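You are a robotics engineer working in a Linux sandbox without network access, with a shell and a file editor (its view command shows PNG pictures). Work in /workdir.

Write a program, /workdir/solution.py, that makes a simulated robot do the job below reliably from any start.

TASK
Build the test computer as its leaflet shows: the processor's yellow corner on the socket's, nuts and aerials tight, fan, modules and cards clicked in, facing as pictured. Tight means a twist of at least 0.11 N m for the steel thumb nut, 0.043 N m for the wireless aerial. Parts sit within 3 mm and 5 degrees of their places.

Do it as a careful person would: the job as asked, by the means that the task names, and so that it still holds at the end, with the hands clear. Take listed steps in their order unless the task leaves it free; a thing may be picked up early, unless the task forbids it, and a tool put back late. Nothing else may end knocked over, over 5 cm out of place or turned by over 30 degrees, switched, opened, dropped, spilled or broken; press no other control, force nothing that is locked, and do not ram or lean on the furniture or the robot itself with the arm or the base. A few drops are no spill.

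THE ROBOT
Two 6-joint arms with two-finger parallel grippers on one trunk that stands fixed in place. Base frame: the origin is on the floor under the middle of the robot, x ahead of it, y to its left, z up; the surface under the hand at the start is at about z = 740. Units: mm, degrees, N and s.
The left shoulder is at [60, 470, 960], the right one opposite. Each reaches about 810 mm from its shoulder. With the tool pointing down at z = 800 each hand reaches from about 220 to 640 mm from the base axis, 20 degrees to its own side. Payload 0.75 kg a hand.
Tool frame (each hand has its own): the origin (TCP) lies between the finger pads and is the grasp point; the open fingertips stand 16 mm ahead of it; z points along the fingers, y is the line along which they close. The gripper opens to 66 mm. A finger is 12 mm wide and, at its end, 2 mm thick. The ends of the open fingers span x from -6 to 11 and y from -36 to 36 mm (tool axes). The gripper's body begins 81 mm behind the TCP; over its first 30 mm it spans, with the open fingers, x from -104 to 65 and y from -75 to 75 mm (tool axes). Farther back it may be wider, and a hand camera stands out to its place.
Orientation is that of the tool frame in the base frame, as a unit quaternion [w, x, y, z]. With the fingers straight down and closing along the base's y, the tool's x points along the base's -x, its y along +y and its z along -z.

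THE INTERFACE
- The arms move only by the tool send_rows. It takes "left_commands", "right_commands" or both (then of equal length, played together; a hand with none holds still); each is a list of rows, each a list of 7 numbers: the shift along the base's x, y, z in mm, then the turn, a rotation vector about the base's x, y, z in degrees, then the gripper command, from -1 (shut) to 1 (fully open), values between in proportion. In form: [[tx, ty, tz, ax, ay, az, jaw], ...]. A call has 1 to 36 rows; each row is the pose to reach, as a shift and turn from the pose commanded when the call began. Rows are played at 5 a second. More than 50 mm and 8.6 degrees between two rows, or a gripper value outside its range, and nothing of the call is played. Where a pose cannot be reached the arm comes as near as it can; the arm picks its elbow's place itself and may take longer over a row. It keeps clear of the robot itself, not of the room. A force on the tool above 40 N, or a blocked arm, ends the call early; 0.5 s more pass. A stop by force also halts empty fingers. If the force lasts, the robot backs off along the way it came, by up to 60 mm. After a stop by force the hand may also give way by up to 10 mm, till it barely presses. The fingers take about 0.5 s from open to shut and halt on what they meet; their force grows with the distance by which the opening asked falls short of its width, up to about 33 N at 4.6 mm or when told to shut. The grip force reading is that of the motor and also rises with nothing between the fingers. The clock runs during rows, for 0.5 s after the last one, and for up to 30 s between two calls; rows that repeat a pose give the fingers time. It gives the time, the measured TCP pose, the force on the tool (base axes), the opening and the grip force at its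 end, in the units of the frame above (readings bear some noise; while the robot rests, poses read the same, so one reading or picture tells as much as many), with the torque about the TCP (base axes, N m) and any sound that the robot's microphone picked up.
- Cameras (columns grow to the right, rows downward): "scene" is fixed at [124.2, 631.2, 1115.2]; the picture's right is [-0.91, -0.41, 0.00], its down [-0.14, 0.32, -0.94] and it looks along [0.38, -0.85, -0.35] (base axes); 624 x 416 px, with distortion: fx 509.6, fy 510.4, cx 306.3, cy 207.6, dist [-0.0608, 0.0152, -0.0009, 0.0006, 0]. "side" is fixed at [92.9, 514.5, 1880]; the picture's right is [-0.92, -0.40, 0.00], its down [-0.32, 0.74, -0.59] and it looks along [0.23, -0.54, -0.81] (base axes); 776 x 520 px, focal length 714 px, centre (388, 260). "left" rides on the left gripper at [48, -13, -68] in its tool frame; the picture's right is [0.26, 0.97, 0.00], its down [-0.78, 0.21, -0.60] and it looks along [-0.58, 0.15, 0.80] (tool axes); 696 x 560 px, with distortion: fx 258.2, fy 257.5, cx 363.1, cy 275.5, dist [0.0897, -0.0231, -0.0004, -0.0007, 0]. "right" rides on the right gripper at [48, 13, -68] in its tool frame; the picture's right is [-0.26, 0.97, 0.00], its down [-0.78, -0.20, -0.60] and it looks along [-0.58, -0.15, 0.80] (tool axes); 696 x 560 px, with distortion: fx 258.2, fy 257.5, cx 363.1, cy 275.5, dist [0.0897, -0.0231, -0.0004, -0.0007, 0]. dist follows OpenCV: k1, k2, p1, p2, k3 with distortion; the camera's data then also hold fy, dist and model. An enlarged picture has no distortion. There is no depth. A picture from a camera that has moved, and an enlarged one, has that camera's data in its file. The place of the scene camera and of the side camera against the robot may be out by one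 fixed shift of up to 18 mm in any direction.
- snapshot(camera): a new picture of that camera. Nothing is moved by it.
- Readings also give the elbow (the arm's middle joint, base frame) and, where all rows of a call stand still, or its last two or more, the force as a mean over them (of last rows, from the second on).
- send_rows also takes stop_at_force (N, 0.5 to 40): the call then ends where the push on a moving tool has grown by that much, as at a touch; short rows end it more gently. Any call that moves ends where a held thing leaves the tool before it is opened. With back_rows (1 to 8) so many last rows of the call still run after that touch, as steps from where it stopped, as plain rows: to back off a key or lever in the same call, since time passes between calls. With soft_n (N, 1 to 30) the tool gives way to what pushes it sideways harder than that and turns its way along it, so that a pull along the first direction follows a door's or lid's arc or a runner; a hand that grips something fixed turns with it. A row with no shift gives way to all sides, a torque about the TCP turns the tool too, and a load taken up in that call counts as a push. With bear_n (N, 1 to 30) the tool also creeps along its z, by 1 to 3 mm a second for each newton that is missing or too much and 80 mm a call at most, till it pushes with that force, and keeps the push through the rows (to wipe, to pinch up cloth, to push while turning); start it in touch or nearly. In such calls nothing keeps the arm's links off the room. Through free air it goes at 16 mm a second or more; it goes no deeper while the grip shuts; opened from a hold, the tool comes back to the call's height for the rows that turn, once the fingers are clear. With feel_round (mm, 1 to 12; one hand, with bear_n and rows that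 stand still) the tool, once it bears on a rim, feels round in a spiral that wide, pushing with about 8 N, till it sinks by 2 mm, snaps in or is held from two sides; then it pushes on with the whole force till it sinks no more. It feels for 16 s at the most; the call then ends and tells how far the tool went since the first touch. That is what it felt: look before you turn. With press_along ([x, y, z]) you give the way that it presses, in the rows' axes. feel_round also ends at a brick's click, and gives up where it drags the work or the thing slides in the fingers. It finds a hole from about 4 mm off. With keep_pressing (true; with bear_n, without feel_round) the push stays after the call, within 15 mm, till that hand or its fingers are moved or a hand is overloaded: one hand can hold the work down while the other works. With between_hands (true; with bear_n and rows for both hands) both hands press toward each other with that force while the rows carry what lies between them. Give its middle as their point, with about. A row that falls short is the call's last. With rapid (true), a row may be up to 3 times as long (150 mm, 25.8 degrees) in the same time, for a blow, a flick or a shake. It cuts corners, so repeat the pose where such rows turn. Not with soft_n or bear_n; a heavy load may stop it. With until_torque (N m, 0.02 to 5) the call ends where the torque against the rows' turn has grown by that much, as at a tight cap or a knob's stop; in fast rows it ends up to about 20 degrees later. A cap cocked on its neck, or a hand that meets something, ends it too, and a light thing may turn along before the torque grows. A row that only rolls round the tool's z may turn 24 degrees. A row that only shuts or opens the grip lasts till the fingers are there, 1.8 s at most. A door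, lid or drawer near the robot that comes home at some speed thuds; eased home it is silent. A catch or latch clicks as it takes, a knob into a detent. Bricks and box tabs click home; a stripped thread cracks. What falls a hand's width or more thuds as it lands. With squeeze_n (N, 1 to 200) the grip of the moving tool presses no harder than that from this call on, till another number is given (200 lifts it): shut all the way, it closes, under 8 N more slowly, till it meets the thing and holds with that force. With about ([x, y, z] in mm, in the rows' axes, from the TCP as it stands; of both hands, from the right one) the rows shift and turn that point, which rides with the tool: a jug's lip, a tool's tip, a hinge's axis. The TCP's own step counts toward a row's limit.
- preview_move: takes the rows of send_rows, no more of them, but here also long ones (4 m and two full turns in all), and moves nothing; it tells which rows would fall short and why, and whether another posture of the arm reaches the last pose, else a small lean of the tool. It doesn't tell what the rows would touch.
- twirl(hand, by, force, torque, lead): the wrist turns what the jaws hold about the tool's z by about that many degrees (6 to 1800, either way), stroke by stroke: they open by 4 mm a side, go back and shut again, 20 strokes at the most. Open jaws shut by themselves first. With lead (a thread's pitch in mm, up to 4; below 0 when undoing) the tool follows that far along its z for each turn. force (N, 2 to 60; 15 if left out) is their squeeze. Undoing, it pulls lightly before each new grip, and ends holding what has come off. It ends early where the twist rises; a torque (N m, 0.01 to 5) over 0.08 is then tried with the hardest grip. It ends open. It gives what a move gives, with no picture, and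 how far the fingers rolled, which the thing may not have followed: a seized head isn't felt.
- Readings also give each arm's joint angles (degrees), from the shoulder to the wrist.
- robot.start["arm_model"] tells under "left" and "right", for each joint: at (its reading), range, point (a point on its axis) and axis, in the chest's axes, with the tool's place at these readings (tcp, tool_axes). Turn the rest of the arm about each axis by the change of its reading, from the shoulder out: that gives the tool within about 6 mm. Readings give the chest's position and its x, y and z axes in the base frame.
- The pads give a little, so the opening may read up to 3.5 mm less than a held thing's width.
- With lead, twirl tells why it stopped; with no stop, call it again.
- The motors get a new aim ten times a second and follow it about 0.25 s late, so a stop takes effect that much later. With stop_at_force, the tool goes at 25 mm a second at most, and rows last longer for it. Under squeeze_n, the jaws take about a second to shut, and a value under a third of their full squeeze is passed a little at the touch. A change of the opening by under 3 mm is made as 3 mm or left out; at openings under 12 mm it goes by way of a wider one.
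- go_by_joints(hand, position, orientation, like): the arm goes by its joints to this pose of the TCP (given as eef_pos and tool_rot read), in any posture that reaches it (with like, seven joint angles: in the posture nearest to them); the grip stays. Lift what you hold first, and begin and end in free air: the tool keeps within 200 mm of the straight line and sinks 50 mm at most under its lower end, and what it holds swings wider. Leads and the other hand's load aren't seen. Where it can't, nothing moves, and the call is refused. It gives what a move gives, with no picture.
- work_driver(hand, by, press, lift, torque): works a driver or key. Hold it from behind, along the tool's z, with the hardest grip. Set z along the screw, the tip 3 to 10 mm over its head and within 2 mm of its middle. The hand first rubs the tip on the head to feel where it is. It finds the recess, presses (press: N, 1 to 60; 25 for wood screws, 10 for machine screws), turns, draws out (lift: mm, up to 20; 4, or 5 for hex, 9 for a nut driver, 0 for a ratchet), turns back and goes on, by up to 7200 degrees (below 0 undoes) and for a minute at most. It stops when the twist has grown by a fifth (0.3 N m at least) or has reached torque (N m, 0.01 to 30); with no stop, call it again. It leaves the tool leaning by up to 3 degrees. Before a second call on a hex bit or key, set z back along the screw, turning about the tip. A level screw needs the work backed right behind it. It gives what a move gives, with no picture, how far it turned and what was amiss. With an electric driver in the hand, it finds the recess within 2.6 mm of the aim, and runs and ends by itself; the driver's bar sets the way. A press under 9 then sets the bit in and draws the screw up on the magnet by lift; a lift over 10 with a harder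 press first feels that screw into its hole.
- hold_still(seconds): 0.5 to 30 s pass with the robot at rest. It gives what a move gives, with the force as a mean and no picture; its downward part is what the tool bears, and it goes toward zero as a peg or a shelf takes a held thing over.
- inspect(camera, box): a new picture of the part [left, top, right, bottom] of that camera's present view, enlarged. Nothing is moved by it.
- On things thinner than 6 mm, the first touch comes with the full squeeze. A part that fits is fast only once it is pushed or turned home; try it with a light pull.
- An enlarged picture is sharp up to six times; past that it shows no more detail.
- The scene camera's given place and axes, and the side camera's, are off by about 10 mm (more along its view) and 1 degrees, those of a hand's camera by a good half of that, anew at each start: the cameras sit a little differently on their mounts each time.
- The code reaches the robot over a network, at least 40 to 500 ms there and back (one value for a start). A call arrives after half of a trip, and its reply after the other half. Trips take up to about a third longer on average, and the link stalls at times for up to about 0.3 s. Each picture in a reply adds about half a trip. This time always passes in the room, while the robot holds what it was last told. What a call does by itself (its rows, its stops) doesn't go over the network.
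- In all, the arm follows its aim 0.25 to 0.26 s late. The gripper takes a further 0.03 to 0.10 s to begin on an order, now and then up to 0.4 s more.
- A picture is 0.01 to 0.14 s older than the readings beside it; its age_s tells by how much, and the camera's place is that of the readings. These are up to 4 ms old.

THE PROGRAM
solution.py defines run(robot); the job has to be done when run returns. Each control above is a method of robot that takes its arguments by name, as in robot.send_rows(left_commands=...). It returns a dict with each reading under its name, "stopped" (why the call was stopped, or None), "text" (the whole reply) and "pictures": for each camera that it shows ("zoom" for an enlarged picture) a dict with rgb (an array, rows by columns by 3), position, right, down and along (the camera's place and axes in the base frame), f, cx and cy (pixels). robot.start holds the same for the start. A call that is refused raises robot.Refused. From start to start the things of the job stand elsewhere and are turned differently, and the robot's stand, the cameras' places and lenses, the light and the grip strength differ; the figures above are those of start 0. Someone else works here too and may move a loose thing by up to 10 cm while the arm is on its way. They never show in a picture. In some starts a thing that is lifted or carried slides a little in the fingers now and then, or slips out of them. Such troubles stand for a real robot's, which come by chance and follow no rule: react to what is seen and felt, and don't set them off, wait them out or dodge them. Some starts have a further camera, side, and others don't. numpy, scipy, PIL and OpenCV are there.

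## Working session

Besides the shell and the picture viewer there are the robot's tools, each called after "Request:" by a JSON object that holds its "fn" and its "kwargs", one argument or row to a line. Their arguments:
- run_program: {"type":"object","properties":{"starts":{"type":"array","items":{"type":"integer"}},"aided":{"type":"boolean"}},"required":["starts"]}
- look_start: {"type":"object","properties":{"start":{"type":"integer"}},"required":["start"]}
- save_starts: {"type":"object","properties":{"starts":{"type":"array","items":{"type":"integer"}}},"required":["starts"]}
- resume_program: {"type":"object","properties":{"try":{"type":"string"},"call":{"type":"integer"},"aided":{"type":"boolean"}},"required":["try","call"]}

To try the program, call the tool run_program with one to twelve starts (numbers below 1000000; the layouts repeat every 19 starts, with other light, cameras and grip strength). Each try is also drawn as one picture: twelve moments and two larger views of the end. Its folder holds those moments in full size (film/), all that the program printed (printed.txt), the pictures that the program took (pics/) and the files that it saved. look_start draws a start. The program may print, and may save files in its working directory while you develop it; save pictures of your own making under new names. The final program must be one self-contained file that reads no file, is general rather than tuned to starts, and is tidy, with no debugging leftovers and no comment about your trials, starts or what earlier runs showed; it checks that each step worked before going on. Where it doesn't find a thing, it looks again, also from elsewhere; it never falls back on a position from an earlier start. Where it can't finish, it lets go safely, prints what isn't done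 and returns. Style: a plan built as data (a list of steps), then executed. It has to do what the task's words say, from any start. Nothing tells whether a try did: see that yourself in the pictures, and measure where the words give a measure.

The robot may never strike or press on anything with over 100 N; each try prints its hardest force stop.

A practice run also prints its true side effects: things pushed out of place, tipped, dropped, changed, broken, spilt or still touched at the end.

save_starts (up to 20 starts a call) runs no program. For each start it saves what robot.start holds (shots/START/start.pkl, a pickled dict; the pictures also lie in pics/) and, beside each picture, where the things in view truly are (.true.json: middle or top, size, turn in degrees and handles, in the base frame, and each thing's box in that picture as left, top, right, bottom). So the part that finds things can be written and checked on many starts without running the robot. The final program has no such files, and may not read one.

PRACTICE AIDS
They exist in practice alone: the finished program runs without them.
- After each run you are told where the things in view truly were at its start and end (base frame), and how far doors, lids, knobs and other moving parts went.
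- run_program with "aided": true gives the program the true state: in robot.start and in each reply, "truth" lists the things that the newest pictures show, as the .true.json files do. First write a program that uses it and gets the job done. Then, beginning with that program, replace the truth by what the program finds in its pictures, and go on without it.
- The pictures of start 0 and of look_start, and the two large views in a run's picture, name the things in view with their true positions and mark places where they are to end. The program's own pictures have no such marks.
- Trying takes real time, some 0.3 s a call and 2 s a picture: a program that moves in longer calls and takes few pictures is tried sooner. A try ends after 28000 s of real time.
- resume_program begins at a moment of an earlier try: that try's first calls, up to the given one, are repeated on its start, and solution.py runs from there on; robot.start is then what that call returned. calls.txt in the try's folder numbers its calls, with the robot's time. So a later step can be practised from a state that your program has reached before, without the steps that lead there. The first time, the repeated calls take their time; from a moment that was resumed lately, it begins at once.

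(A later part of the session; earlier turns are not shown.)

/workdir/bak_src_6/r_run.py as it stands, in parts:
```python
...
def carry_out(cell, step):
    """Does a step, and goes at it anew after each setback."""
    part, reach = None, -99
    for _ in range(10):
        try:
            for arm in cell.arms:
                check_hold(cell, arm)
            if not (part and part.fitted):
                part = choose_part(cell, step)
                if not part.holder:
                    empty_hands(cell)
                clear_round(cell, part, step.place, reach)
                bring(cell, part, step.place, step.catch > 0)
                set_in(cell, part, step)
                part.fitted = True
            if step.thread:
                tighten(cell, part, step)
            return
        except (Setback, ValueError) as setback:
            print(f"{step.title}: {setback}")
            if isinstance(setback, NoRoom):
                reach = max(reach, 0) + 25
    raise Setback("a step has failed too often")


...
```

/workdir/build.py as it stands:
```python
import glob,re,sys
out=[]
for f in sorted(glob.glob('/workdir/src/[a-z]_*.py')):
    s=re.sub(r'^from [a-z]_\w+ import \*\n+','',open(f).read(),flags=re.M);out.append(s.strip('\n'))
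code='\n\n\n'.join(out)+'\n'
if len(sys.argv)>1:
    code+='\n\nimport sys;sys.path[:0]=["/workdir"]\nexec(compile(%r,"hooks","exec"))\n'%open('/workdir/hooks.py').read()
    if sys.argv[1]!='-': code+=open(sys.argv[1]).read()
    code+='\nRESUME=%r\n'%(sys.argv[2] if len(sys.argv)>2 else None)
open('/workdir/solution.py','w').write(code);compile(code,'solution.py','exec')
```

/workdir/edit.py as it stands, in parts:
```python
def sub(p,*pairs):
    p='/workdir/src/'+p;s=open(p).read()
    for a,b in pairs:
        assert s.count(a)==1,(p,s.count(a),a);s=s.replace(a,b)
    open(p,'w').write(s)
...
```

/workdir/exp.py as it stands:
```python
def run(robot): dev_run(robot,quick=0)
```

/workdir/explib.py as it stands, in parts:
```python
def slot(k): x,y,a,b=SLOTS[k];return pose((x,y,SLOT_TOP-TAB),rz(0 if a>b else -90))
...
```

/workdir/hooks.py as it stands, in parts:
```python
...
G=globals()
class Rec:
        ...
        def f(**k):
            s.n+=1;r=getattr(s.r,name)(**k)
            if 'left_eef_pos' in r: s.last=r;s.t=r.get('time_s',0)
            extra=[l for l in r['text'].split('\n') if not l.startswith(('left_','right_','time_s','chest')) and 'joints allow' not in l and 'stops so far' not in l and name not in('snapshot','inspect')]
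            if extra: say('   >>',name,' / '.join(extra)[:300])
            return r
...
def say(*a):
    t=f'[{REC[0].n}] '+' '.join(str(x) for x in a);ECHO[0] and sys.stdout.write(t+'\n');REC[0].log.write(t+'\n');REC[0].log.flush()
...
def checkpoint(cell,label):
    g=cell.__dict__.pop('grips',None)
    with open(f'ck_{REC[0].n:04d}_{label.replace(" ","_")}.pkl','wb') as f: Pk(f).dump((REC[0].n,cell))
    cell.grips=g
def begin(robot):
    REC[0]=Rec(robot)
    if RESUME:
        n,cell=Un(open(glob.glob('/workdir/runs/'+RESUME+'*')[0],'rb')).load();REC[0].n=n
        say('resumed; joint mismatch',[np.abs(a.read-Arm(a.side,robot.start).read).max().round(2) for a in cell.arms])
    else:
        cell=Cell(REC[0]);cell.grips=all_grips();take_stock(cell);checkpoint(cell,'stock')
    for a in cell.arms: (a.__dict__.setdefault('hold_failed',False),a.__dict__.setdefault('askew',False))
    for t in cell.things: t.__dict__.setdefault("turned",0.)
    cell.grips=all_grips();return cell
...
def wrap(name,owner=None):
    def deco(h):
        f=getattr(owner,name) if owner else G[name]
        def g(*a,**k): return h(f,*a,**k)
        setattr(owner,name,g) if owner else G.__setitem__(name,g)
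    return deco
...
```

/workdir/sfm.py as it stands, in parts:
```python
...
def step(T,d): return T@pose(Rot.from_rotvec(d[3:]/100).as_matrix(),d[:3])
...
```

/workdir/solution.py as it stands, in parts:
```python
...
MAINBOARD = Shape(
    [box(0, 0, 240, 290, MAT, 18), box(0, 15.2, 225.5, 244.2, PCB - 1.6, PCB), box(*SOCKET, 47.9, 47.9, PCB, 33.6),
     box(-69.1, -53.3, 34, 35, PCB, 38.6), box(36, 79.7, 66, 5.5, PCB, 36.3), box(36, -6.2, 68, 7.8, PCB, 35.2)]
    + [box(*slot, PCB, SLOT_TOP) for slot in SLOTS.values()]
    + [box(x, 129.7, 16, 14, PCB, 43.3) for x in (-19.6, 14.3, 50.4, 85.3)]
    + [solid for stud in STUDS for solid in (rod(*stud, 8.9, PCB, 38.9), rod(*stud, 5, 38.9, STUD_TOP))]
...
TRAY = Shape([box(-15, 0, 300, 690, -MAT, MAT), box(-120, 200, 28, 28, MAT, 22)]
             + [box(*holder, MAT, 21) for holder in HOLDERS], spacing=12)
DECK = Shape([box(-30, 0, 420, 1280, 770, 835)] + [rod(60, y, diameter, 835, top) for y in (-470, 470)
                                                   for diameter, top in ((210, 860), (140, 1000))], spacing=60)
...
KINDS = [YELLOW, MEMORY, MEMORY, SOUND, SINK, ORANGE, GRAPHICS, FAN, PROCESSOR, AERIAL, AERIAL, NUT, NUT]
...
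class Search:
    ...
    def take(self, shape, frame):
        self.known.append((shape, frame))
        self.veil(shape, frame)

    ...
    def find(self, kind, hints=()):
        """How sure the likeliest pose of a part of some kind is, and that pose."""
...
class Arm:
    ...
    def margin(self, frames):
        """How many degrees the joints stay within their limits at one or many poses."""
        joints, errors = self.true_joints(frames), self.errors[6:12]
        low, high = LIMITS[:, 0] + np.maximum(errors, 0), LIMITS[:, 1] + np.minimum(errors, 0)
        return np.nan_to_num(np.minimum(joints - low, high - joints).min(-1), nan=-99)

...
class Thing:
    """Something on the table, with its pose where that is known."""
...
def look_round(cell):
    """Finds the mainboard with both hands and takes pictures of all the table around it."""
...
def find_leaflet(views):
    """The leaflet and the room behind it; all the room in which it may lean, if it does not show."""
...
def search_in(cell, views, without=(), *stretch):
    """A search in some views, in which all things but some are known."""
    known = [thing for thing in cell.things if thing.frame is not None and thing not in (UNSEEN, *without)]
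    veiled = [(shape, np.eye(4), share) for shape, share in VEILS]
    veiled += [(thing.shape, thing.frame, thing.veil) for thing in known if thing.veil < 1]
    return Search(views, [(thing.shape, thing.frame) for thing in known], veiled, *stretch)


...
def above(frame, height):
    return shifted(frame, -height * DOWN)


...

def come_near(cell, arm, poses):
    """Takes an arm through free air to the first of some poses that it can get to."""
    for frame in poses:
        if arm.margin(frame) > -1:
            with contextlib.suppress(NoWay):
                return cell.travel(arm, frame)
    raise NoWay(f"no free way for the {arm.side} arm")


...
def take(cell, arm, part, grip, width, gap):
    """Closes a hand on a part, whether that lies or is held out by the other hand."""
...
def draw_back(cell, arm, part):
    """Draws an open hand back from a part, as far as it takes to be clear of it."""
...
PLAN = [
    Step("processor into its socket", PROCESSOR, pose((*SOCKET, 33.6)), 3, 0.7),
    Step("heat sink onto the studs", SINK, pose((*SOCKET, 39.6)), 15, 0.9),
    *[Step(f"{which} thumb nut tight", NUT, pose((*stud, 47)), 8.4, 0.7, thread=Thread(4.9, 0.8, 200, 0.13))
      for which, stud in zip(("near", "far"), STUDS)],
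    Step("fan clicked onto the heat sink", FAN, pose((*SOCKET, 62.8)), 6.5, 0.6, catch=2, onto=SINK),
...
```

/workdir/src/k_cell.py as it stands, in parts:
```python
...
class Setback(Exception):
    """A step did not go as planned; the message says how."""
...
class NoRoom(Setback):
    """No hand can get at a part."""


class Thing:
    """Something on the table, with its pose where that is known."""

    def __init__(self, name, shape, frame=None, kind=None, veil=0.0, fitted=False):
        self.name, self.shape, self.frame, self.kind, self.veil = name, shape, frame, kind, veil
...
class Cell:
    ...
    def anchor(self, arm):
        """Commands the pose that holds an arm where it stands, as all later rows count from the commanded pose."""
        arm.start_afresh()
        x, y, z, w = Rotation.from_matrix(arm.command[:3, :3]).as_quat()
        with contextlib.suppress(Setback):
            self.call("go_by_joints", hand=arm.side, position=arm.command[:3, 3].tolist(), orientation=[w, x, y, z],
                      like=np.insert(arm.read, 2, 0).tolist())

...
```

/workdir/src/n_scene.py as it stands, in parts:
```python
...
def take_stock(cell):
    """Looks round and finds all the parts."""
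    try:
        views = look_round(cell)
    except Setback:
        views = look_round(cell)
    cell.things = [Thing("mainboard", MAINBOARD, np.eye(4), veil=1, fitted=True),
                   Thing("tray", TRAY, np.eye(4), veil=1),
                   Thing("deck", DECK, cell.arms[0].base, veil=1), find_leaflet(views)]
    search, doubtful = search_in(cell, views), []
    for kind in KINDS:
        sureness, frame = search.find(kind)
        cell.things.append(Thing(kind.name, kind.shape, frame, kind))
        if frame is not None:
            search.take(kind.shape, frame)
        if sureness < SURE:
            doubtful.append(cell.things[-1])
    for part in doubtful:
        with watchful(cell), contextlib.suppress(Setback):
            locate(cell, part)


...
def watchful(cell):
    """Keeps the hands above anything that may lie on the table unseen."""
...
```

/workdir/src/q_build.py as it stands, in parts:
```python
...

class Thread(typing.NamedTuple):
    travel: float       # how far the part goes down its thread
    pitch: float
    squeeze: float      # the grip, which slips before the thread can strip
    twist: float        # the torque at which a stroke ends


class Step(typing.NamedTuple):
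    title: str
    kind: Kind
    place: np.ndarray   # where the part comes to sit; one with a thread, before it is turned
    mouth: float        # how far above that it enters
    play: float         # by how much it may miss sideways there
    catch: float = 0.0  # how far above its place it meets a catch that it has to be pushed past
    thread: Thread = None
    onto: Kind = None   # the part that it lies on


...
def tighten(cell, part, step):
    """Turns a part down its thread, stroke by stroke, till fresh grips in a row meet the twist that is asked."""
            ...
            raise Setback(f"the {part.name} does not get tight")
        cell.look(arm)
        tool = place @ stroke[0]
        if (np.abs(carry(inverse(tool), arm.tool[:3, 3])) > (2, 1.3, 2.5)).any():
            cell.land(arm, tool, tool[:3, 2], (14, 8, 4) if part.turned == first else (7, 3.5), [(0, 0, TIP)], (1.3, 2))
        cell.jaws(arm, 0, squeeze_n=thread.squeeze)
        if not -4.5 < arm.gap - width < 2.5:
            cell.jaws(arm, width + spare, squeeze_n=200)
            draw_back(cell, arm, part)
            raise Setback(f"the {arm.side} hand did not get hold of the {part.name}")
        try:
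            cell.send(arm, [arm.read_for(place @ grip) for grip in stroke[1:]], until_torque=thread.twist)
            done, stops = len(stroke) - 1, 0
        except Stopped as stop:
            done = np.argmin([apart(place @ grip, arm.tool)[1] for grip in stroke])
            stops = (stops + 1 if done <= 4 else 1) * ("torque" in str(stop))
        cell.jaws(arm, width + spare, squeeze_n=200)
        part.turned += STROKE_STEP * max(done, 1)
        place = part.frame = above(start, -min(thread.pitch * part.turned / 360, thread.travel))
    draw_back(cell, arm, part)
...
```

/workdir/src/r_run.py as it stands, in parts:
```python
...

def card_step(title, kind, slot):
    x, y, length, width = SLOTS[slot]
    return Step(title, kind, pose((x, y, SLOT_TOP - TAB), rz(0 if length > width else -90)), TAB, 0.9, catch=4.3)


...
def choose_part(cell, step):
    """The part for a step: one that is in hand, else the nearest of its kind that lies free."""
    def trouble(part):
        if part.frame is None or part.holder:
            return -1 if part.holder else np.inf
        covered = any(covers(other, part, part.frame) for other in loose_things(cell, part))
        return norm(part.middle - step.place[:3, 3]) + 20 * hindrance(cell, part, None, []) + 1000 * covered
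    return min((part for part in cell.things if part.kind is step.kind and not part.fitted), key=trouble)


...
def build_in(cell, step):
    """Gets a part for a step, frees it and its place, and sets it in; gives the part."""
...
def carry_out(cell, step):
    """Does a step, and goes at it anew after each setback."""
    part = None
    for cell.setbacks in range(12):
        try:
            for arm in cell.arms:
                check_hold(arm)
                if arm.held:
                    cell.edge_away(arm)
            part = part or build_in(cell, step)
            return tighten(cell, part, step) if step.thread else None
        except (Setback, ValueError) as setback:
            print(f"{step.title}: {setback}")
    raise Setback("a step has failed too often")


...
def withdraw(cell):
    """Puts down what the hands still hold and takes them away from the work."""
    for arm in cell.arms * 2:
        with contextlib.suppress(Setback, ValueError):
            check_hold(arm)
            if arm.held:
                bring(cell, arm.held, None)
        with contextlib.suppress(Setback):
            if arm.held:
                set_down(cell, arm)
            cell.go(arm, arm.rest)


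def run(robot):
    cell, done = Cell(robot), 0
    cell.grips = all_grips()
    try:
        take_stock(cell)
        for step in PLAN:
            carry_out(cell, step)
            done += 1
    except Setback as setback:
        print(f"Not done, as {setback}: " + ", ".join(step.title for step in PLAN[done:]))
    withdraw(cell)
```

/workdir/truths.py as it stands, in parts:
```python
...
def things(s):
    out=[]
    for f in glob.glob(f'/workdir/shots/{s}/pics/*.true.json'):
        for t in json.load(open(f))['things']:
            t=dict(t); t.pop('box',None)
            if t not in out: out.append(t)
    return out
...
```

```bash
cd /workdir && cat > e1.py <<'E'
from edit import *
sub('k_cell.py',('''    """No hand can get at a part."""

''','''    """No hand can get at a part."""


# What may end an attempt: a setback, or a computation that has nothing to work on.
TROUBLES = (Setback, ValueError, ArithmeticError, LookupError, cv2.error)

'''))
sub('n_scene.py',('''    except Setback:
        views = look_round(cell)''','''    except TROUBLES:
        views = look_round(cell)'''),('with watchful(cell), contextlib.suppress(Setback):','with watchful(cell), contextlib.suppress(*TROUBLES):'))
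sub('q_build.py',('''class Thread(typing.NamedTuple):
''','''class Thread(typing.NamedTuple):
    """How a part is turned tight."""
'''),('''class Step(typing.NamedTuple):
''','''class Step(typing.NamedTuple):
    """One part to be built in."""
'''),
('''            draw_back(cell, arm, part)
            raise Setback(f"the {arm.side} hand did not get hold of the {part.name}")
        try:''','''            draw_back(cell, arm, part)
            part.fitted = part.turned > 0       # till its thread has taken, it may have come off
            raise Setback(f"the {arm.side} hand did not get hold of the {part.name}")
        try:'''))
sub('r_run.py',('''            part = part or build_in(cell, step)
            return tighten(cell, part, step) if step.thread else None
        except (Setback, ValueError) as setback:
            print(f"{step.title}: {setback}")
''','''            if not (part and part.fitted):
                part = build_in(cell, step)
            if step.thread:
                tighten(cell, part, step)
            return
        except TROUBLES as trouble:
            print(f"{step.title}: {trouble}")
'''),
('''    with contextlib.suppress(Setback):
        ease_down''','''    with contextlib.suppress(*TROUBLES):
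        ease_down'''),
('contextlib.suppress(Setback, ValueError)','contextlib.suppress(*TROUBLES)'),
('''        with contextlib.suppress(Setback):
            if arm.held:''','''        with contextlib.suppress(*TROUBLES):
            if arm.held:'''),
('''def run(robot):
''','''def run(robot):
    """Works through the plan, says what is left undone, and ends with the hands empty and clear."""
'''),
('''    except Setback as setback:
        print(f"Not done, as {setback}: "''','''    except TROUBLES as trouble:
        print(f"Not done, as {trouble}: "'''),
('''    def trouble(part):
''','''    def cost(part):
'''),('key=trouble)','key=cost)'),
('''def card_step(title, kind, slot):
''','''def card_step(title, kind, slot):
    """The step that clicks a module or card into a slot."""
'''))
E
./py e1.py && ./py build.py && ./py lint.py; cp -r src bak_src_12; grep -n "#" solution.py | cut -c1-170
```

```text
unused top ['run']
attrs never read []
undefined in tighten ['stop']
undefined in carry_out ['trouble']
undefined in run ['trouble']
unused in _add_box ['faces']
unused in _add_mark ['edges']
unused in outline ['eye']
long []
no doc ['__init__', '_add_box', '_add_rod', '_add_mark', '__init__', '__init__', '__init__', '__init__', '__init__', '__init__']
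24:# ---------------------------------------------------------------- geometry
129:# ---------------------------------------------------------------- shapes
297:# ---------------------------------------------------------------- pictures and fitting
482:# ---------------------------------------------------------------- the bench
483:# The world's frame lies on the table under the middle of the mainboard; the ports are on its +y side.
488:# The small bright components on the circuit board, which serve as landmarks.
526:# The tray under the mainboard, with the holders for the cards and the processor's pedestal.
536:# ---------------------------------------------------------------- the parts
537:# A part's frame lies at the middle of its underside, with z up as it is built in and x along its length.
601:# ---------------------------------------------------------------- the gripper
605:# Cuts through a finger: z, then its span in x and, from the inside of its tip, in y.
677:# ---------------------------------------------------------------- finding the fingers and the mainboard
793:# ---------------------------------------------------------------- finding the parts
795:# Log of red and of blue over green, log brightness against the mat, and log roughness: means, then spreads.
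1047:# ---------------------------------------------------------------- the arms
1049:OFFSET, HAND = 59.55, 199.74        # the upper arm's crank, and the way from the wrist to the tool
1051:STIFFNESS = np.radians([60, 290, 220, 10, 37, 10])     # N m per degree
1053:# How large an arm's errors may be: its base's pose, its joints' zeros, their give under load, and the tool's pose.
1110:        self.local = np.eye(4)      # what the last picture showed to be amiss just here
1215:# ---------------------------------------------------------------- moving among the things
1233:# What may end an attempt: a setback, or a computation that has nothing to work on.
1242:        self.holder, self.fitted = None, fitted     # a thing that is fitted moves with the mainboard
1243:        self.turned = 0.0                           # how far it has been turned down its thread
1531:    # ------------------------------------------------------------ looking
1612:# ---------------------------------------------------------------- the first look round
1733:# ---------------------------------------------------------------- ways to hold the parts
1735:LIFT = 20       # how far a part is first lifted
1737:# Points of a finger's pad, and how much each counts for a grip.
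1817:# For each kind: where it can be pinched, the turn after which it is alike, its weight, and the middle of that.
1879:# ---------------------------------------------------------------- keeping track of the parts
1884:# By what share colours count on the floor, on the mainboard, on its bare green, and on what stands on that.
2027:# ---------------------------------------------------------------- choosing the grips that bring a part to its place
2029:PUT_DOWN, HAND_OVER = 7.0, 6.0      # what a change of grip costs
2215:# ---------------------------------------------------------------- taking, passing on and letting go
2217:PINCH = pose((3.5, 0, 12))              # where the pads hold a part, in the tool's frame
2218:BACKS = (45, 30, 60, 80, 100, 20)       # from how far back a hand may come in
2521:# ---------------------------------------------------------------- building the parts in
2523:STROKE_STEP = 6     # degrees a row, in turning a part down its thread
2528:    travel: float       # how far the part goes down its thread
2530:    squeeze: float      # the grip, which slips before the thread can strip
2531:    twist: float        # the torque at which a stroke ends
2538:    place: np.ndarray   # where the part comes to sit; one with a thread, before it is turned
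2539:    mouth: float        # how far above that it enters
2540:    play: float         # by how much it may miss sideways there
2541:    catch: float = 0.0  # how far above its place it meets a catch that it has to be pushed past
2543:    onto: Kind = None   # the part that it lies on
2628:        rise = 2 * part.shape.solids[0, 3] * part.frame[2, 0]     # the end that stands higher has missed
2730:            part.fitted = part.turned > 0       # till its thread has taken, it may have come off
2745:# ---------------------------------------------------------------- the job
2847:        part.holder.hold_failed = True      # unless the part goes in now
```

```bash
cd /workdir && cat tsearch.py | head -30; sed -n 1,5p py; python3 - <<'E'
for s in (60,61,72,70,62,63,64,65,66,67,68,69,71,73,74,75,76,77,78): print(s,s%19,end='; ')
E
```

```text
from mparts import *
from n_scene import *
import time
TN={'processor':'processor','heat sink':'copper heat sink','thumb nut':'steel thumb nut','fan':'cooler fan','memory stick':'red memory stick','yellow module':'yellow power module','orange module':'orange drive module','graphics card':'graphics card','sound card':'blue sound card','aerial':'wireless aerial'}
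LEAF=Shape([box(195+.7*z,10,20,430,z,z+27) for z in range(0,270,27)],spacing=25)
def load(s):
    vs=old_survey(s) if s<20 else [unpack(x) for x in pickle.load(open(sorted(glob.glob(f'runs/*_start{s}/survey.pkl'))[-1],'rb'))['views']]
    for sd in('left','right'):
        m=mat_colour([v for v in vs if v.side==sd])
        for v in vs:
            if v.side==sd: v.mat=m;v.doubt=.15 if v.anchored else .7
    return vs
if __name__=='__main__':
  for s in map(int,sys.argv[1:]):
    vs=load(s);t0=time.time();S=Search(vs,[(MAINBOARD,np.eye(4)),(TRAY,np.eye(4))],[(a,np.eye(4),b) for a,b in VEILS]+[(LEAF,np.eye(4),.4)]);T=truth(s);out=[];ims=[]
    for k in KINDS:
        if 1:
            q,X=S.find(k);S.take(k.shape,X);c=carry(X,k.shape.middle if k is not SINK else [0,0,15])
            t=min((t for t in T if t[0]==TN[k.name]),key=lambda t:norm(t[1]-c));tilt=np.degrees(np.arccos(X[2,2]))
            bad=norm(t[1]-c)>2.5 or abs(tilt-t[3])>5
            out.append(f"{k.name[:4]} {q:.2f}"+(f" BAD d={norm(t[1]-c):.0f} tilt {tilt:.0f}/{t[3]}" if bad else ''))
            ims.append(cv2.resize(draw(nearest_views(vs,c,1)[0],[(k.shape,X)],k=3,crop=1.4),(275,220)))
    print(s,f'{time.time()-t0:.0f}s',' | '.join(out));sheet(ims,7,name=f'/tmp/s{s}.png')
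#!/bin/bash
cd /workdir; export OMP_NUM_THREADS=1 OPENBLAS_NUM_THREADS=1 PYTHONPATH=/workdir:/workdir/src:$PYTHONPATH; exec python3 "$@"
60 3; 61 4; 72 15; 70 13; 62 5; 63 6; 64 7; 65 8; 66 9; 67 10; 68 11; 69 12; 71 14; 73 16; 74 17; 75 18; 76 0; 77 1; 78 2; 
```

Request:
{"fn": "run_program", "kwargs": {
  "starts": [60,61,72,70]
}}

```text
start 60: the program ran to its end; ended at 3257 s after 1579 calls; force stops 0; side effects: none; picture: runs/048_start60/film.png
truly, at the start (base frame, mm): processor middle [370.0, 180.0, 765.0], turned -90.0 degrees; copper heat sink middle [378.0, 296.0, 767.0], turned -100.0 degrees; steel thumb nut middle [509.0, 355.0, 748.0], turned -167.0 degrees; steel thumb nut middle [641.0, 239.0, 748.0], turned 75.0 degrees; cooler fan middle [450.0, 180.0, 759.0], turned -90.0 degrees; red memory stick middle [545.0, -205.0, 773.0], turned -90.0 degrees; red memory stick middle [545.0, -250.0, 773.0], turned -90.0 degrees; yellow power module middle [613.0, -376.0, 756.0], turned -90.0 degrees; orange drive module middle [500.0, -315.0, 778.0], turned -90.0 degrees; graphics card middle [425.0, -272.0, 787.0], turned -90.0 degrees; blue sound card middle [365.0, -272.0, 780.0], turned -90.0 degrees; wireless aerial middle [590.0, 300.0, 803.0], turned -90.0 degrees; wireless aerial middle [535.0, 245.0, 803.0], turned -90.0 degrees; test bench mainboard middle [490.0, -20.0, 774.0], turned -90.0 degrees; computer parts board middle [475.0, -20.0, 751.0], turned -90.0 degrees
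truly, at the end (base frame, mm): processor middle [526.0, 15.0, 776.0], turned -91.0 degrees; copper heat sink middle [526.0, 15.0, 794.0], turned 89.0 degrees; steel thumb nut middle [466.0, 16.0, 794.0], turned -137.0 degrees; steel thumb nut middle [586.0, 15.0, 794.0], turned 52.0 degrees; cooler fan middle [526.0, 15.0, 810.0], turned 179.0 degrees; red memory stick middle [526.0, 84.0, 790.0], turned 90.0 degrees; red memory stick middle [524.0, -52.0, 790.0], turned -91.0 degrees; yellow power module middle [556.0, -105.0, 792.0], turned 89.0 degrees; orange drive module middle [484.0, -104.0, 795.0], turned 89.0 degrees; graphics card middle [432.0, 29.0, 804.0], turned -90.0 degrees; blue sound card middle [390.0, 55.0, 798.0], turned -91.0 degrees; wireless aerial middle [403.0, -147.0, 833.0], turned 47.0 degrees; wireless aerial middle [573.0, -149.0, 833.0], turned -124.0 degrees
far thumb nut tight: there is no room to hold the thumb nut
far thumb nut tight: the thumb nut is not where it was
yellow module clicked in: the right hand did not get hold of the yellow module
yellow module clicked in: the right hand did not get hold of the yellow module
yellow module clicked in: the yellow module is not where it was
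yellow module clicked in: the right hand did not get hold of the yellow module

start 61: the program ran to its end; ended at 4755 s after 2370 calls; force stops 0; side effects: none; picture: runs/048_start61/film.png
truly, at the start (base frame, mm): processor middle [320.0, 180.0, 765.0], turned -90.0 degrees; copper heat sink middle [426.0, 359.0, 761.0], turned 73.0 degrees; steel thumb nut middle [238.0, 145.0, 747.0], turned -95.0 degrees; steel thumb nut middle [564.0, 230.0, 759.0], turned 84.0 degrees; cooler fan middle [400.0, 180.0, 759.0], turned -90.0 degrees; red memory stick middle [495.0, -205.0, 773.0], turned -90.0 degrees; red memory stick middle [495.0, -232.0, 761.0], turned 90.0 degrees; yellow power module middle [541.0, -377.0, 756.0], turned -90.0 degrees; orange drive module middle [450.0, -315.0, 778.0], turned -90.0 degrees; graphics card middle [569.0, -261.0, 770.0], turned -166.0 degrees; blue sound card middle [315.0, -272.0, 780.0], turned -90.0 degrees; wireless aerial middle [540.0, 300.0, 803.0], turned -90.0 degrees; wireless aerial middle [485.0, 245.0, 803.0], turned -90.0 degrees; test bench mainboard middle [440.0, -20.0, 774.0], turned -90.0 degrees; computer parts board middle [425.0, -20.0, 751.0], turned -90.0 degrees; test computer leaflet middle [710.0, 8.0, 873.0], turned -91.0 degrees
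truly, at the end (base frame, mm): processor middle [475.0, 19.0, 776.0], turned -89.0 degrees; copper heat sink middle [474.0, 18.0, 794.0], turned -89.0 degrees; steel thumb nut middle [535.0, 20.0, 794.0], turned 174.0 degrees; steel thumb nut middle [415.0, 18.0, 794.0], turned 56.0 degrees; cooler fan middle [474.0, 18.0, 810.0], turned 90.0 degrees; red memory stick middle [473.0, 87.0, 790.0], turned 91.0 degrees; red memory stick middle [476.0, -49.0, 790.0], turned -89.0 degrees; yellow power module middle [508.0, -101.0, 792.0], turned -89.0 degrees; orange drive module middle [436.0, -102.0, 795.0], turned 91.0 degrees; graphics card middle [381.0, 31.0, 804.0], turned -89.0 degrees; blue sound card middle [338.0, 54.0, 797.0], turned -89.0 degrees; wireless aerial middle [527.0, -145.0, 833.0], turned 21.0 degrees; wireless aerial middle [357.0, -147.0, 833.0], turned 136.0 degrees
far thumb nut tight: the left hand did not get hold of the thumb nut
far thumb nut tight: the thumb nut does not get tight
right memory stick clicked in: the right hand did not get hold of the memory stick
far aerial tight: the aerial does not sit in its place
far aerial tight: the aerial does not sit in its place

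start 72: the program ran to its end; ended at 2875 s after 1390 calls; force stops 0; side effects: none; picture: runs/048_start72/film.png
truly, at the start (base frame, mm): processor middle [320.0, 180.0, 765.0], turned -90.0 degrees; copper heat sink middle [365.0, 275.0, 767.0], turned -90.0 degrees; steel thumb nut middle [322.0, 337.0, 748.0], turned -21.0 degrees; steel thumb nut middle [608.0, 271.0, 748.0], turned -151.0 degrees; cooler fan middle [542.0, 370.0, 747.0], turned -72.0 degrees; red memory stick middle [495.0, -205.0, 773.0], turned -90.0 degrees; red memory stick middle [496.0, -250.0, 773.0], turned -90.0 degrees; yellow power module middle [581.0, -360.0, 757.0], turned 0.0 degrees; orange drive module middle [486.0, -290.0, 756.0], turned 178.0 degrees; graphics card middle [402.0, -271.0, 770.0], turned -70.0 degrees; blue sound card middle [315.0, -272.0, 780.0], turned -90.0 degrees; wireless aerial middle [540.0, 300.0, 803.0], turned -90.0 degrees; wireless aerial middle [485.0, 245.0, 803.0], turned -90.0 degrees; test bench mainboard middle [440.0, -20.0, 774.0], turned -90.0 degrees; computer parts board middle [425.0, -20.0, 751.0], turned -90.0 degrees; test computer leaflet middle [751.0, 1.0, 873.0], turned -98.0 degrees
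truly, at the end (base frame, mm): processor middle [475.0, 18.0, 776.0], turned -90.0 degrees; copper heat sink middle [474.0, 18.0, 794.0], turned -90.0 degrees; steel thumb nut middle [534.0, 18.0, 794.0], turned 53.0 degrees; steel thumb nut middle [414.0, 18.0, 794.0], turned 108.0 degrees; cooler fan middle [474.0, 18.0, 810.0], turned -91.0 degrees; red memory stick middle [474.0, 86.0, 790.0], turned 90.0 degrees; red memory stick middle [474.0, -50.0, 790.0], turned -90.0 degrees; yellow power module middle [506.0, -102.0, 792.0], turned 90.0 degrees; orange drive module middle [434.0, -102.0, 795.0], turned 90.0 degrees; graphics card middle [380.0, 31.0, 804.0], turned -90.0 degrees; blue sound card middle [338.0, 55.0, 797.0], turned -90.0 degrees; wireless aerial middle [354.0, -146.0, 833.0], turned -106.0 degrees; wireless aerial middle [524.0, -146.0, 833.0], turned -100.0 degrees
heat sink onto the studs: no free way for the left arm

start 70: the program ran to its end; ended at 4260 s after 2165 calls; force stops 1, the hardest at 47 N; side effects: none; picture: runs/048_start70/film.png
truly, at the start (base frame, mm): processor middle [420.0, 130.0, 765.0], turned -90.0 degrees; copper heat sink middle [423.0, 282.0, 766.0], turned 155.0 degrees; steel thumb nut middle [623.0, 170.0, 760.0], turned 177.0 degrees; steel thumb nut middle [652.0, 333.0, 748.0], turned 85.0 degrees; cooler fan middle [354.0, 6.0, 755.0], turned -100.0 degrees; red memory stick middle [595.0, -255.0, 773.0], turned -90.0 degrees; red memory stick middle [595.0, -300.0, 773.0], turned -90.0 degrees; yellow power module middle [387.0, -386.0, 759.0], turned -174.0 degrees; orange drive module middle [550.0, -365.0, 778.0], turned -90.0 degrees; graphics card middle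 [475.0, -322.0, 787.0], turned -90.0 degrees; blue sound card middle [415.0, -322.0, 780.0], turned -90.0 degrees; wireless aerial middle [640.0, 250.0, 803.0], turned -90.0 degrees; wireless aerial middle [585.0, 195.0, 803.0], turned -90.0 degrees; test bench mainboard middle [540.0, -70.0, 774.0], turned -90.0 degrees; computer parts board middle [525.0, -70.0, 751.0], turned -90.0 degrees
truly, at the end (base frame, mm): processor middle [567.0, -31.0, 776.0], turned -86.0 degrees; copper heat sink middle [566.0, -32.0, 794.0], turned -86.0 degrees; steel thumb nut middle [507.0, -35.0, 794.0], turned 32.0 degrees; steel thumb nut middle [626.0, -27.0, 794.0], turned 70.0 degrees; cooler fan middle [566.0, -32.0, 810.0], turned -87.0 degrees; red memory stick middle [561.0, 37.0, 790.0], turned 94.0 degrees; red memory stick middle [571.0, -99.0, 790.0], turned -86.0 degrees; yellow power module middle [454.0, -457.0, 747.0], turned -87.0 degrees; orange drive module middle [535.0, -154.0, 795.0], turned -86.0 degrees; graphics card middle [476.0, -322.0, 787.0], turned -90.0 degrees; blue sound card middle [416.0, -322.0, 780.0], turned -90.0 degrees; wireless aerial middle [639.0, 251.0, 803.0], turned -90.0 degrees; wireless aerial middle [510.0, 179.0, 803.0], turned -138.0 degrees
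processor into its socket: the processor has shifted in the right hand
left memory stick clicked in: the left arm was stopped in row 3 (left hand): the force on the tool passed its limit at 47 N (the readings are from after the stop); the commanded pose is now the measured one
left memory stick clicked in: the memory stick does not go in
yellow module clicked in: no free way for the right arm
yellow module clicked in: no free way for the right arm
yellow module clicked in: no free way for the right arm
yellow module clicked in: no free way for the right arm
yellow module clicked in: no free way for the right arm
yellow module clicked in: no free way for the right arm
yellow module clicked in: no free way for the right arm
yellow module clicked in: no free way for the right arm
yellow module clicked in: no free way for the right arm
yellow module clicked in: no free way for the right arm
yellow module clicked in: no free way for the right arm
yellow module clicked in: no free way for the right arm
Not done, as a step has failed too often: yellow module clicked in, graphics card clicked in, sound card clicked in, far aerial tight, near aerial tight
```

View /workdir/runs/048_start70/film.png

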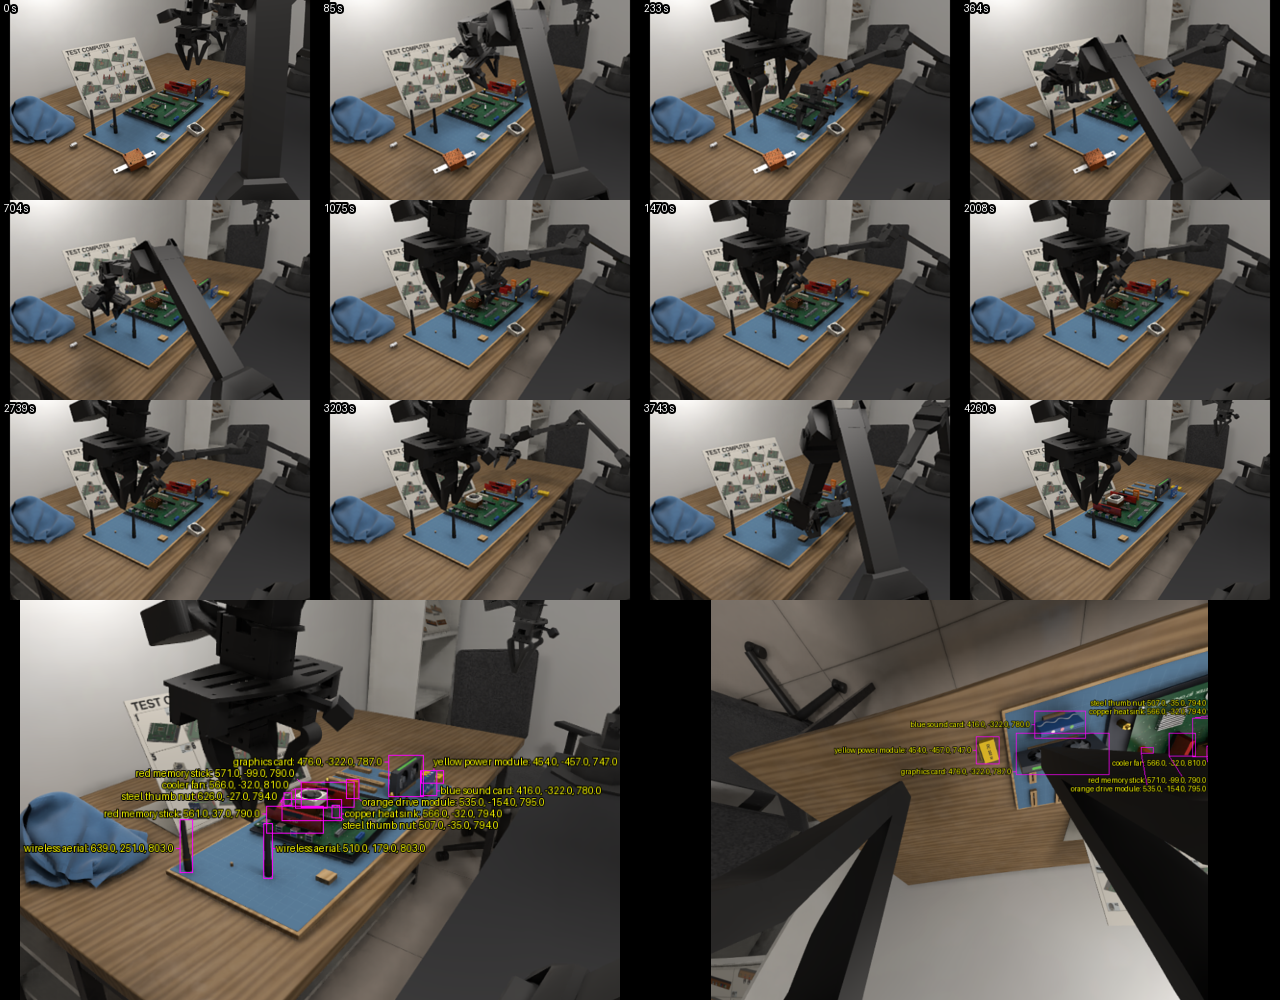

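```bash
cd /workdir; ls runs/048_start70 runs/048_start70/film; ls runs/048_start70/pics | wc -l; tail -30 runs/048_start70/calls.txt | cut -c1-200; cat tt.py; cat ck.py
```

```text
runs/048_start70:
calls.txt
film
film.png
pics
printed.txt
solution.py

runs/048_start70/film:
00_0s.png
01_85s.png
02_233s.png
03_364s.png
04_704s.png
05_1075s.png
06_1470s.png
07_2008s.png
08_2739s.png
09_3203s.png
10_3743s.png
11_4260s.png
976
2136 4176.6 s inspect
2137 4187.5 s send_rows
2138 4189.1 s send_rows
2139 4193.2 s send_rows
2140 4193.6 s snapshot
2141 4194.3 s inspect
2142 4197.0 s send_rows
2143 4198.5 s send_rows
2144 4200.0 s send_rows
2145 4201.8 s send_rows
2146 4203.3 s send_rows
2147 4205.4 s send_rows
2148 4207.9 s send_rows
2149 4208.3 s snapshot
2150 4208.9 s inspect
2151 4228.0 s send_rows
2152 4234.3 s send_rows
2153 4234.8 s snapshot
2154 4235.4 s inspect
2155 4238.2 s send_rows
2156 4239.8 s send_rows
2157 4241.3 s send_rows
2158 4242.8 s send_rows
2159 4244.3 s send_rows
2160 4245.8 s send_rows
2161 4248.2 s send_rows
2162 4250.8 s send_rows
2163 4256.1 s send_rows
2164 4258.1 s send_rows
2165 4260.0 s send_rows
import sys,re,glob
for run in sys.argv[1:]:
  for f in sorted(glob.glob(f'runs/{run}*/log.txt')):
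    cur=None;out=[]
    for l in open(f):
        if 'STEP' in l: st=l.split()[2];cur=None
        m=re.search(r'stroke (\w+) spare (\d+) len (\d+) tilt ([\d.]+)',l)
        if m: cur=[f'{st}:{m[1][0]} {m[3]}deg t{float(m[4]):.0f} '];out.append(cur)
        elif cur is not None:
            if re.search(r'\]   shut',l): cur.append('.')
            m=re.search(r'>> send_rows.*stopped in row (\d+).*(torque|force)',l)
            if m: cur[-1]=f'[{m[1]}{"F"*(m[2]=="force")}]'
            if 'crack' in l: cur.append('CRACK')
    print(f[5:-8],' | '.join(''.join(c) for c in out))
"offline: from ck import *; cell=load('021_start9/ck_0146')"
import subprocess,os,sys,glob,re,types
_code='\n'.join(re.sub(r'^from [a-z]_\w+ import \*\n+','',open(f).read(),flags=re.M) for f in sorted(glob.glob('/workdir/src/[a-z]_*.py')))
open('/tmp/all.py','w').write(_code);exec(compile(_code,'/tmp/all.py','exec'))
exec(open('/workdir/hooks.py').read().split("def wrap(")[0])
def load(name):
    n,cell=Un(open(glob.glob('/workdir/runs/'+name+'*')[0],'rb')).load();cell.grips=all_grips();[(a.__dict__.setdefault('hold_failed',False),a.__dict__.setdefault('askew',False)) for a in cell.arms];[t.__dict__.setdefault("turned",0.) for t in cell.things];cell.__dict__.update(slides=0,setbacks=0,random=np.random.default_rng(0));return cell
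def nearest(cell,balls,skip=()):
    out=[]
    for t in cell.things:
        if t.frame is not None and t not in skip:
            d=depth_in(t.shape.solids,carry(inverse(t.frame),balls[:,:3]))-balls[:,3];out.append((round(d.min(),1),t.name,balls[d.argmin()].round()))
    return sorted(out,key=lambda o:o[0])[:3]
def unpack(d,cell):
    if d is None: return None
    v=View(d['picture'],d['camera']);v.free=np.unpackbits(d['free'])[:v.free.size].reshape(v.free.shape).astype(np.float32);v.doubt=d['doubt'];v.mat=d['mat'];v.picture=d['picture']
    v.arm=[a for a in cell.arms if a.side==d['side']][0];v.close=unpack(d['close'],cell);return v
def views_of(f,cell):
    d=pickle.load(open(glob.glob('/workdir/runs/'+f+'*.pkl')[0],'rb'));return [unpack(v,cell) for v in d['views']],d
KIND={k.name:k for k in KINDS}
def show(rows,size=(440,352)):
    Image.fromarray(np.vstack([np.hstack([overlay(v,[(sh,X)],size) for v in vs]) for vs,sh,X in rows])).save('/tmp/a.png')
tilt=lambda X: round(float(np.degrees(np.arccos(np.clip(X[2,2],-1,1)))),1)
```

```bash
cd /workdir && sed -n '2040,2136p' runs/048_start70/calls.txt | awk '{printf "%s %s %s | ", $1,$2,substr($4,1,4)}'; echo; ls runs/048_start70/pics | tail -50 | tr '\n' ' '; ls runs/047_start32 | head -60 | tr '\n' ' '; grep -n "STEP 8" -A25 runs/047_start32/log.txt | cut -c1-200
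```

```text
2040 3996.9 send | 2041 3998.4 send | 2042 3999.9 send | 2043 4001.6 send | 2044 4003.2 send | 2045 4004.8 send | 2046 4007.3 send | 2047 4007.7 snap | 2048 4014.2 send | 2049 4021.1 send | 2050 4021.4 snap | 2051 4022.1 snap | 2052 4022.7 insp | 2053 4026.3 send | 2054 4027.8 send | 2055 4029.3 send | 2056 4030.9 send | 2057 4032.6 send | 2058 4034.3 send | 2059 4036.0 send | 2060 4037.7 send | 2061 4039.5 send | 2062 4041.2 send | 2063 4043.0 send | 2064 4043.4 snap | 2065 4044.1 snap | 2066 4044.8 insp | 2067 4048.8 send | 2068 4049.2 snap | 2069 4049.9 snap | 2070 4050.5 insp | 2071 4054.1 send | 2072 4055.6 send | 2073 4057.1 send | 2074 4058.6 send | 2075 4060.1 send | 2076 4061.7 send | 2077 4063.2 send | 2078 4064.9 send | 2079 4066.6 send | 2080 4068.4 send | 2081 4070.1 send | 2082 4071.9 send | 2083 4073.7 send | 2084 4076.1 send | 2085 4078.8 send | 2086 4079.2 snap | 2087 4079.8 insp | 2088 4080.6 snap | 2089 4081.2 insp | 2090 4085.6 send | 2091 4086.1 snap | 2092 4086.7 insp | 2093 4093.1 send | 2094 4093.5 snap | 2095 4094.1 insp | 2096 4104.0 send | 2097 4105.3 send | 2098 4112.0 send | 2099 4112.4 snap | 2100 4113.0 insp | 2101 4115.6 send | 2102 4117.1 send | 2103 4118.6 send | 2104 4120.4 send | 2105 4121.9 send | 2106 4123.4 send | 2107 4125.9 send | 2108 4126.4 snap | 2109 4127.1 insp | 2110 4132.4 send | 2111 4139.2 send | 2112 4139.7 snap | 2113 4140.3 insp | 2114 4141.0 snap | 2115 4141.6 insp | 2116 4144.9 send | 2117 4146.4 send | 2118 4147.9 send | 2119 4149.4 send | 2120 4150.9 send | 2121 4152.7 send | 2122 4154.4 send | 2123 4156.1 send | 2124 4157.8 send | 2125 4160.2 send | 2126 4163.1 send | 2127 4163.5 snap | 2128 4164.1 insp | 2129 4164.9 snap | 2130 4165.6 insp | 2131 4169.8 send | 2132 4170.2 snap | 2133 4171.0 insp | 2134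 4175.6 send | 2135 4176.0 snap | 2136 4176.6 insp | 
722_right.json 722_right.png 731_right.json 731_right.png 744_right.json 744_right.png 749_right.json 749_right.png 771_right.json 771_right.png 780_right.json 780_right.png 785_right.json 785_right.png 802_right.json 802_right.png 812_right.json 812_right.png 817_right.json 817_right.png 834_right.json 834_right.png 843_right.json 843_right.png 857_right.json 857_right.png 866_right.json 866_right.png 875_right.json 875_right.png 892_right.json 892_right.png 901_right.json 901_right.png 911_right.json 911_right.png 932_right.json 932_right.png 937_right.json 937_right.png 946_right.json 946_right.png 951_right.json 951_right.png 965_right.json 965_right.png 974_right.json 974_right.png 995_right.json 995_right.png calls.txt ck_0072_stock.pkl ck_0121_held_processor.pkl ck_0162_done0.pkl ck_0207_held_heat_sink.pkl ck_0231_done1.pkl ck_0282_held_thumb_nut.pkl ck_0314_loose_thumb_nut.pkl ck_0542_done2.pkl ck_0699_held_thumb_nut.pkl ck_0726_loose_thumb_nut.pkl ck_1313_done3.pkl ck_1342_held_fan.pkl ck_1411_held_fan.pkl ck_1546_held_fan.pkl ck_1587_done4.pkl ck_1635_held_memory_stick.pkl ck_1658_done5.pkl ck_1678_held_memory_stick.pkl ck_1734_done6.pkl ck_1758_held_orange_module.pkl ck_1781_done7.pkl ck_1866_held_yellow_module.pkl ck_1941_done8.pkl ck_1959_held_graphics_card.pkl ck_2014_done9.pkl ck_2034_held_sound_card.pkl ck_2057_done10.pkl ck_2109_held_aerial.pkl ck_2140_loose_aerial.pkl ck_2246_done11.pkl ck_2268_held_aerial.pkl ck_2307_loose_aerial.pkl ck_2361_done12.pkl dbg film film.png log.txt moves.txt pics printed.txt solution.py 466:[1781] STEP 8 yellow module clicked in sim 3128s
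467-[1787]   find yellow module 0.64 [-136.2  -309.65   18.73] tilt 90.2 moved 1.7 2 twins [0.64 0.57]
468-[1787]   plan yellow module right put down 0.7s 16.1 R:put down L:hand over R:set in
469-[1800]   land 8 calls [ 0.1   0.45  0.39 -0.09  0.26  0.38]
470-[1802]   shut right gap 52.8 force 33.2
471-[1802]   take yellow module right tilt 1 open 66 sup 0.75 refit [-0.38  0.42 -0.34  0.92  0.82  0.15] gap 52.8/54.0 miss [ 0.29  0.48  0.49 -0.07  0.09  0.38]
472-[1805]   measure yellow module sup 0.60 gap 52.8 change [-0.03  0.39 -0.28 -0.45  2.06 -0.31] doubt [0.7]
473-[1805]   plan yellow module right put down 0.6s 15.0 R:put down L:hand over R:set in
474-[1810]   measure yellow module sup 0.63 gap 52.8 change [ 0.44 -0.24 -0.05  0.39  0.05  0.66] doubt [0.14]
475-[1814]     press 3 0N [ 0.5 -0.2  0.2]
476-[1815]     press 3 0N [0.7 0.1 0. ]
477-[1816]     press 3 2N [ 0.8  0.4 -0. ]
478-[1825]   find yellow module 0.48 [-178.97   80.77    7.  ] tilt 91.1 moved 1.3 1 twins [0.48 0.45]
479-[1825]   plan yellow module left hand over 0.5s 7.6 L:hand over R:set in
480-[1842]   land 12 calls [0.15 0.66 0.41 0.22 0.18 0.11]
481-[1844]   shut left gap 52.8 force 32.7
482-[1844]   take yellow module left tilt 2 open 66 sup 0.75 refit [-1.01 -0.21  0.21  1.04  0.42 -0.05] gap 52.8/54.0 miss [ 1.06 -0.63  1.91 -0.01  0.07  0.11]
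483-[1847]   measure yellow module sup 0.68 gap 52.8 change [ 0.43  0.35 -0.58 -0.75 -0.4   0.06] doubt [0.7]
484-[1847]   plan yellow module left hand over 0.5s 6.5 L:hand over R:set in
485-[1854]   measure yellow module sup 0.67 gap 52.8 change [ 1.22 -0.22 -0.53 -0.61 -0.34 -0.18] doubt [0.13 0.22]
486-[1860]   land 4 calls [-0.46 -0.34  0.35  0.18  0.01 -0.1 ]
487-[1862]   shut right gap 12.7 force 32.6
488-[1862]   take yellow module right tilt 70 open 24 sup 0.80 refit [ 1.29 -1.55  0.87  0.49  0.22 -1.93] gap 12.7/14.0 miss [ 0.36 -0.94  0.43  0.    0.01 -0.02]
489-[1866]   measure yellow module sup 0.71 gap 12.7 change [ 0.36 -0.42 -0.95 -0.2  -0.11  0.  ] doubt [0.25]
490-[1866]   plan yellow module right set in 0.0s 0.2
491-[1866]   set_in right tilt 19.80000000000001
```

```bash
cd /workdir && cp solution.py clean_1.py && cat >> hooks.py <<'E'
def late_stock(cell,upto):
    views=look_round(cell)
    cell.things=[Thing("mainboard",MAINBOARD,np.eye(4),veil=1,fitted=True),Thing("tray",TRAY,np.eye(4),veil=1),Thing("deck",DECK,cell.arms[0].base,veil=1),find_leaflet(views)]
    kinds=list(KINDS)
    for st in PLAN[:upto]:
        kinds.remove(st.kind);cell.things.append(Thing(st.kind.name,st.kind.shape,above(st.place,-st.thread.travel if st.thread else 0),st.kind,fitted=True))
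    S=search_in(cell,views)
    for k in kinds:
        q,X=S.find(k);cell.things.append(Thing(k.name,k.shape,X,k));S.take(k.shape,X)
    cell.did=set(range(upto))
def late(upto): G['take_stock']=lambda cell: late_stock(cell,upto)
@wrap('come_near')
def _(f,cell,arm,poses):
    try: return f(cell,arm,poses)
    except NoWay:
        say('  no way',arm.side,[(p[:3,3].round(),float(arm.margin(p).round(1))) for p in poses]);checkpoint(cell,'noway');raise
E
echo 'def run(robot): late(8);dev_run(robot,steps=[8],quick=0)' > exp.py; ./py build.py exp.py; sed -n '2084,2092p' runs/048_start70/calls.txt
```

```text
2084 4076.1 s send_rows
2085 4078.8 s send_rows
2086 4079.2 s snapshot
2087 4079.8 s inspect
2088 4080.6 s snapshot
2089 4081.2 s inspect
2090 4085.6 s send_rows
2091 4086.1 s snapshot
2092 4086.7 s inspect
```

Request:
{"fn": "resume_program", "kwargs": {
  "try": "048_start70",
  "call": 2136
}}

```text
start 70: the program crashed; ended at 4193 s after 4 calls; force stops 1, the hardest at 47 N; side effects: none; picture: runs/049_start70/film.png
truly, at the start (base frame, mm): processor middle [420.0, 130.0, 765.0], turned -90.0 degrees; copper heat sink middle [423.0, 282.0, 766.0], turned 155.0 degrees; steel thumb nut middle [623.0, 170.0, 760.0], turned 177.0 degrees; steel thumb nut middle [652.0, 333.0, 748.0], turned 85.0 degrees; cooler fan middle [354.0, 6.0, 755.0], turned -100.0 degrees; red memory stick middle [595.0, -255.0, 773.0], turned -90.0 degrees; red memory stick middle [595.0, -300.0, 773.0], turned -90.0 degrees; yellow power module middle [387.0, -386.0, 759.0], turned -174.0 degrees; orange drive module middle [550.0, -365.0, 778.0], turned -90.0 degrees; graphics card middle [475.0, -322.0, 787.0], turned -90.0 degrees; blue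 sound card middle [415.0, -322.0, 780.0], turned -90.0 degrees; wireless aerial middle [640.0, 250.0, 803.0], turned -90.0 degrees; wireless aerial middle [585.0, 195.0, 803.0], turned -90.0 degrees; test bench mainboard middle [540.0, -70.0, 774.0], turned -90.0 degrees; computer parts board middle [525.0, -70.0, 751.0], turned -90.0 degrees
truly, at the end (base frame, mm): processor middle [567.0, -31.0, 776.0], turned -86.0 degrees; copper heat sink middle [566.0, -32.0, 794.0], turned -86.0 degrees; steel thumb nut middle [507.0, -35.0, 794.0], turned 32.0 degrees; steel thumb nut middle [626.0, -27.0, 794.0], turned 70.0 degrees; cooler fan middle [566.0, -32.0, 810.0], turned -87.0 degrees; red memory stick middle [561.0, 37.0, 790.0], turned 94.0 degrees; red memory stick middle [571.0, -99.0, 790.0], turned -86.0 degrees; yellow power module middle [388.0, -386.0, 759.0], turned -173.0 degrees; orange drive module middle [535.0, -154.0, 795.0], turned -86.0 degrees; graphics card middle [476.0, -322.0, 787.0], turned -90.0 degrees; blue sound card middle [416.0, -322.0, 780.0], turned -90.0 degrees; wireless aerial middle [639.0, 251.0, 803.0], turned -90.0 degrees; wireless aerial middle [510.0, 179.0, 803.0], turned -138.0 degrees
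Traceback (most recent call last):
  File "solution.py", line 2908, in run
    def run(robot): late(8);dev_run(robot,steps=[8],quick=0)
                            ~~~~~~~^^^^^^^^^^^^^^^^^^^^^^^^^
  File "hooks", line 153, in dev_run
  File "hooks", line 38, in begin
  File "hooks", line 180, in <lambda>
  File "hooks", line 171, in late_stock
  File "solution.py", line 1714, in look_round
    find_mainboard(cell, arm)
    ~~~~~~~~~~~~~~^^^^^^^^^^^
  File "solution.py", line 1644, in find_mainboard
    pictures = [cell.robot.start["pictures"][arm.side]]
                ~~~~~~~~~~~~~~~~~~~~~~~~~~~~^^^^^^^^^^
KeyError: 'left'
```

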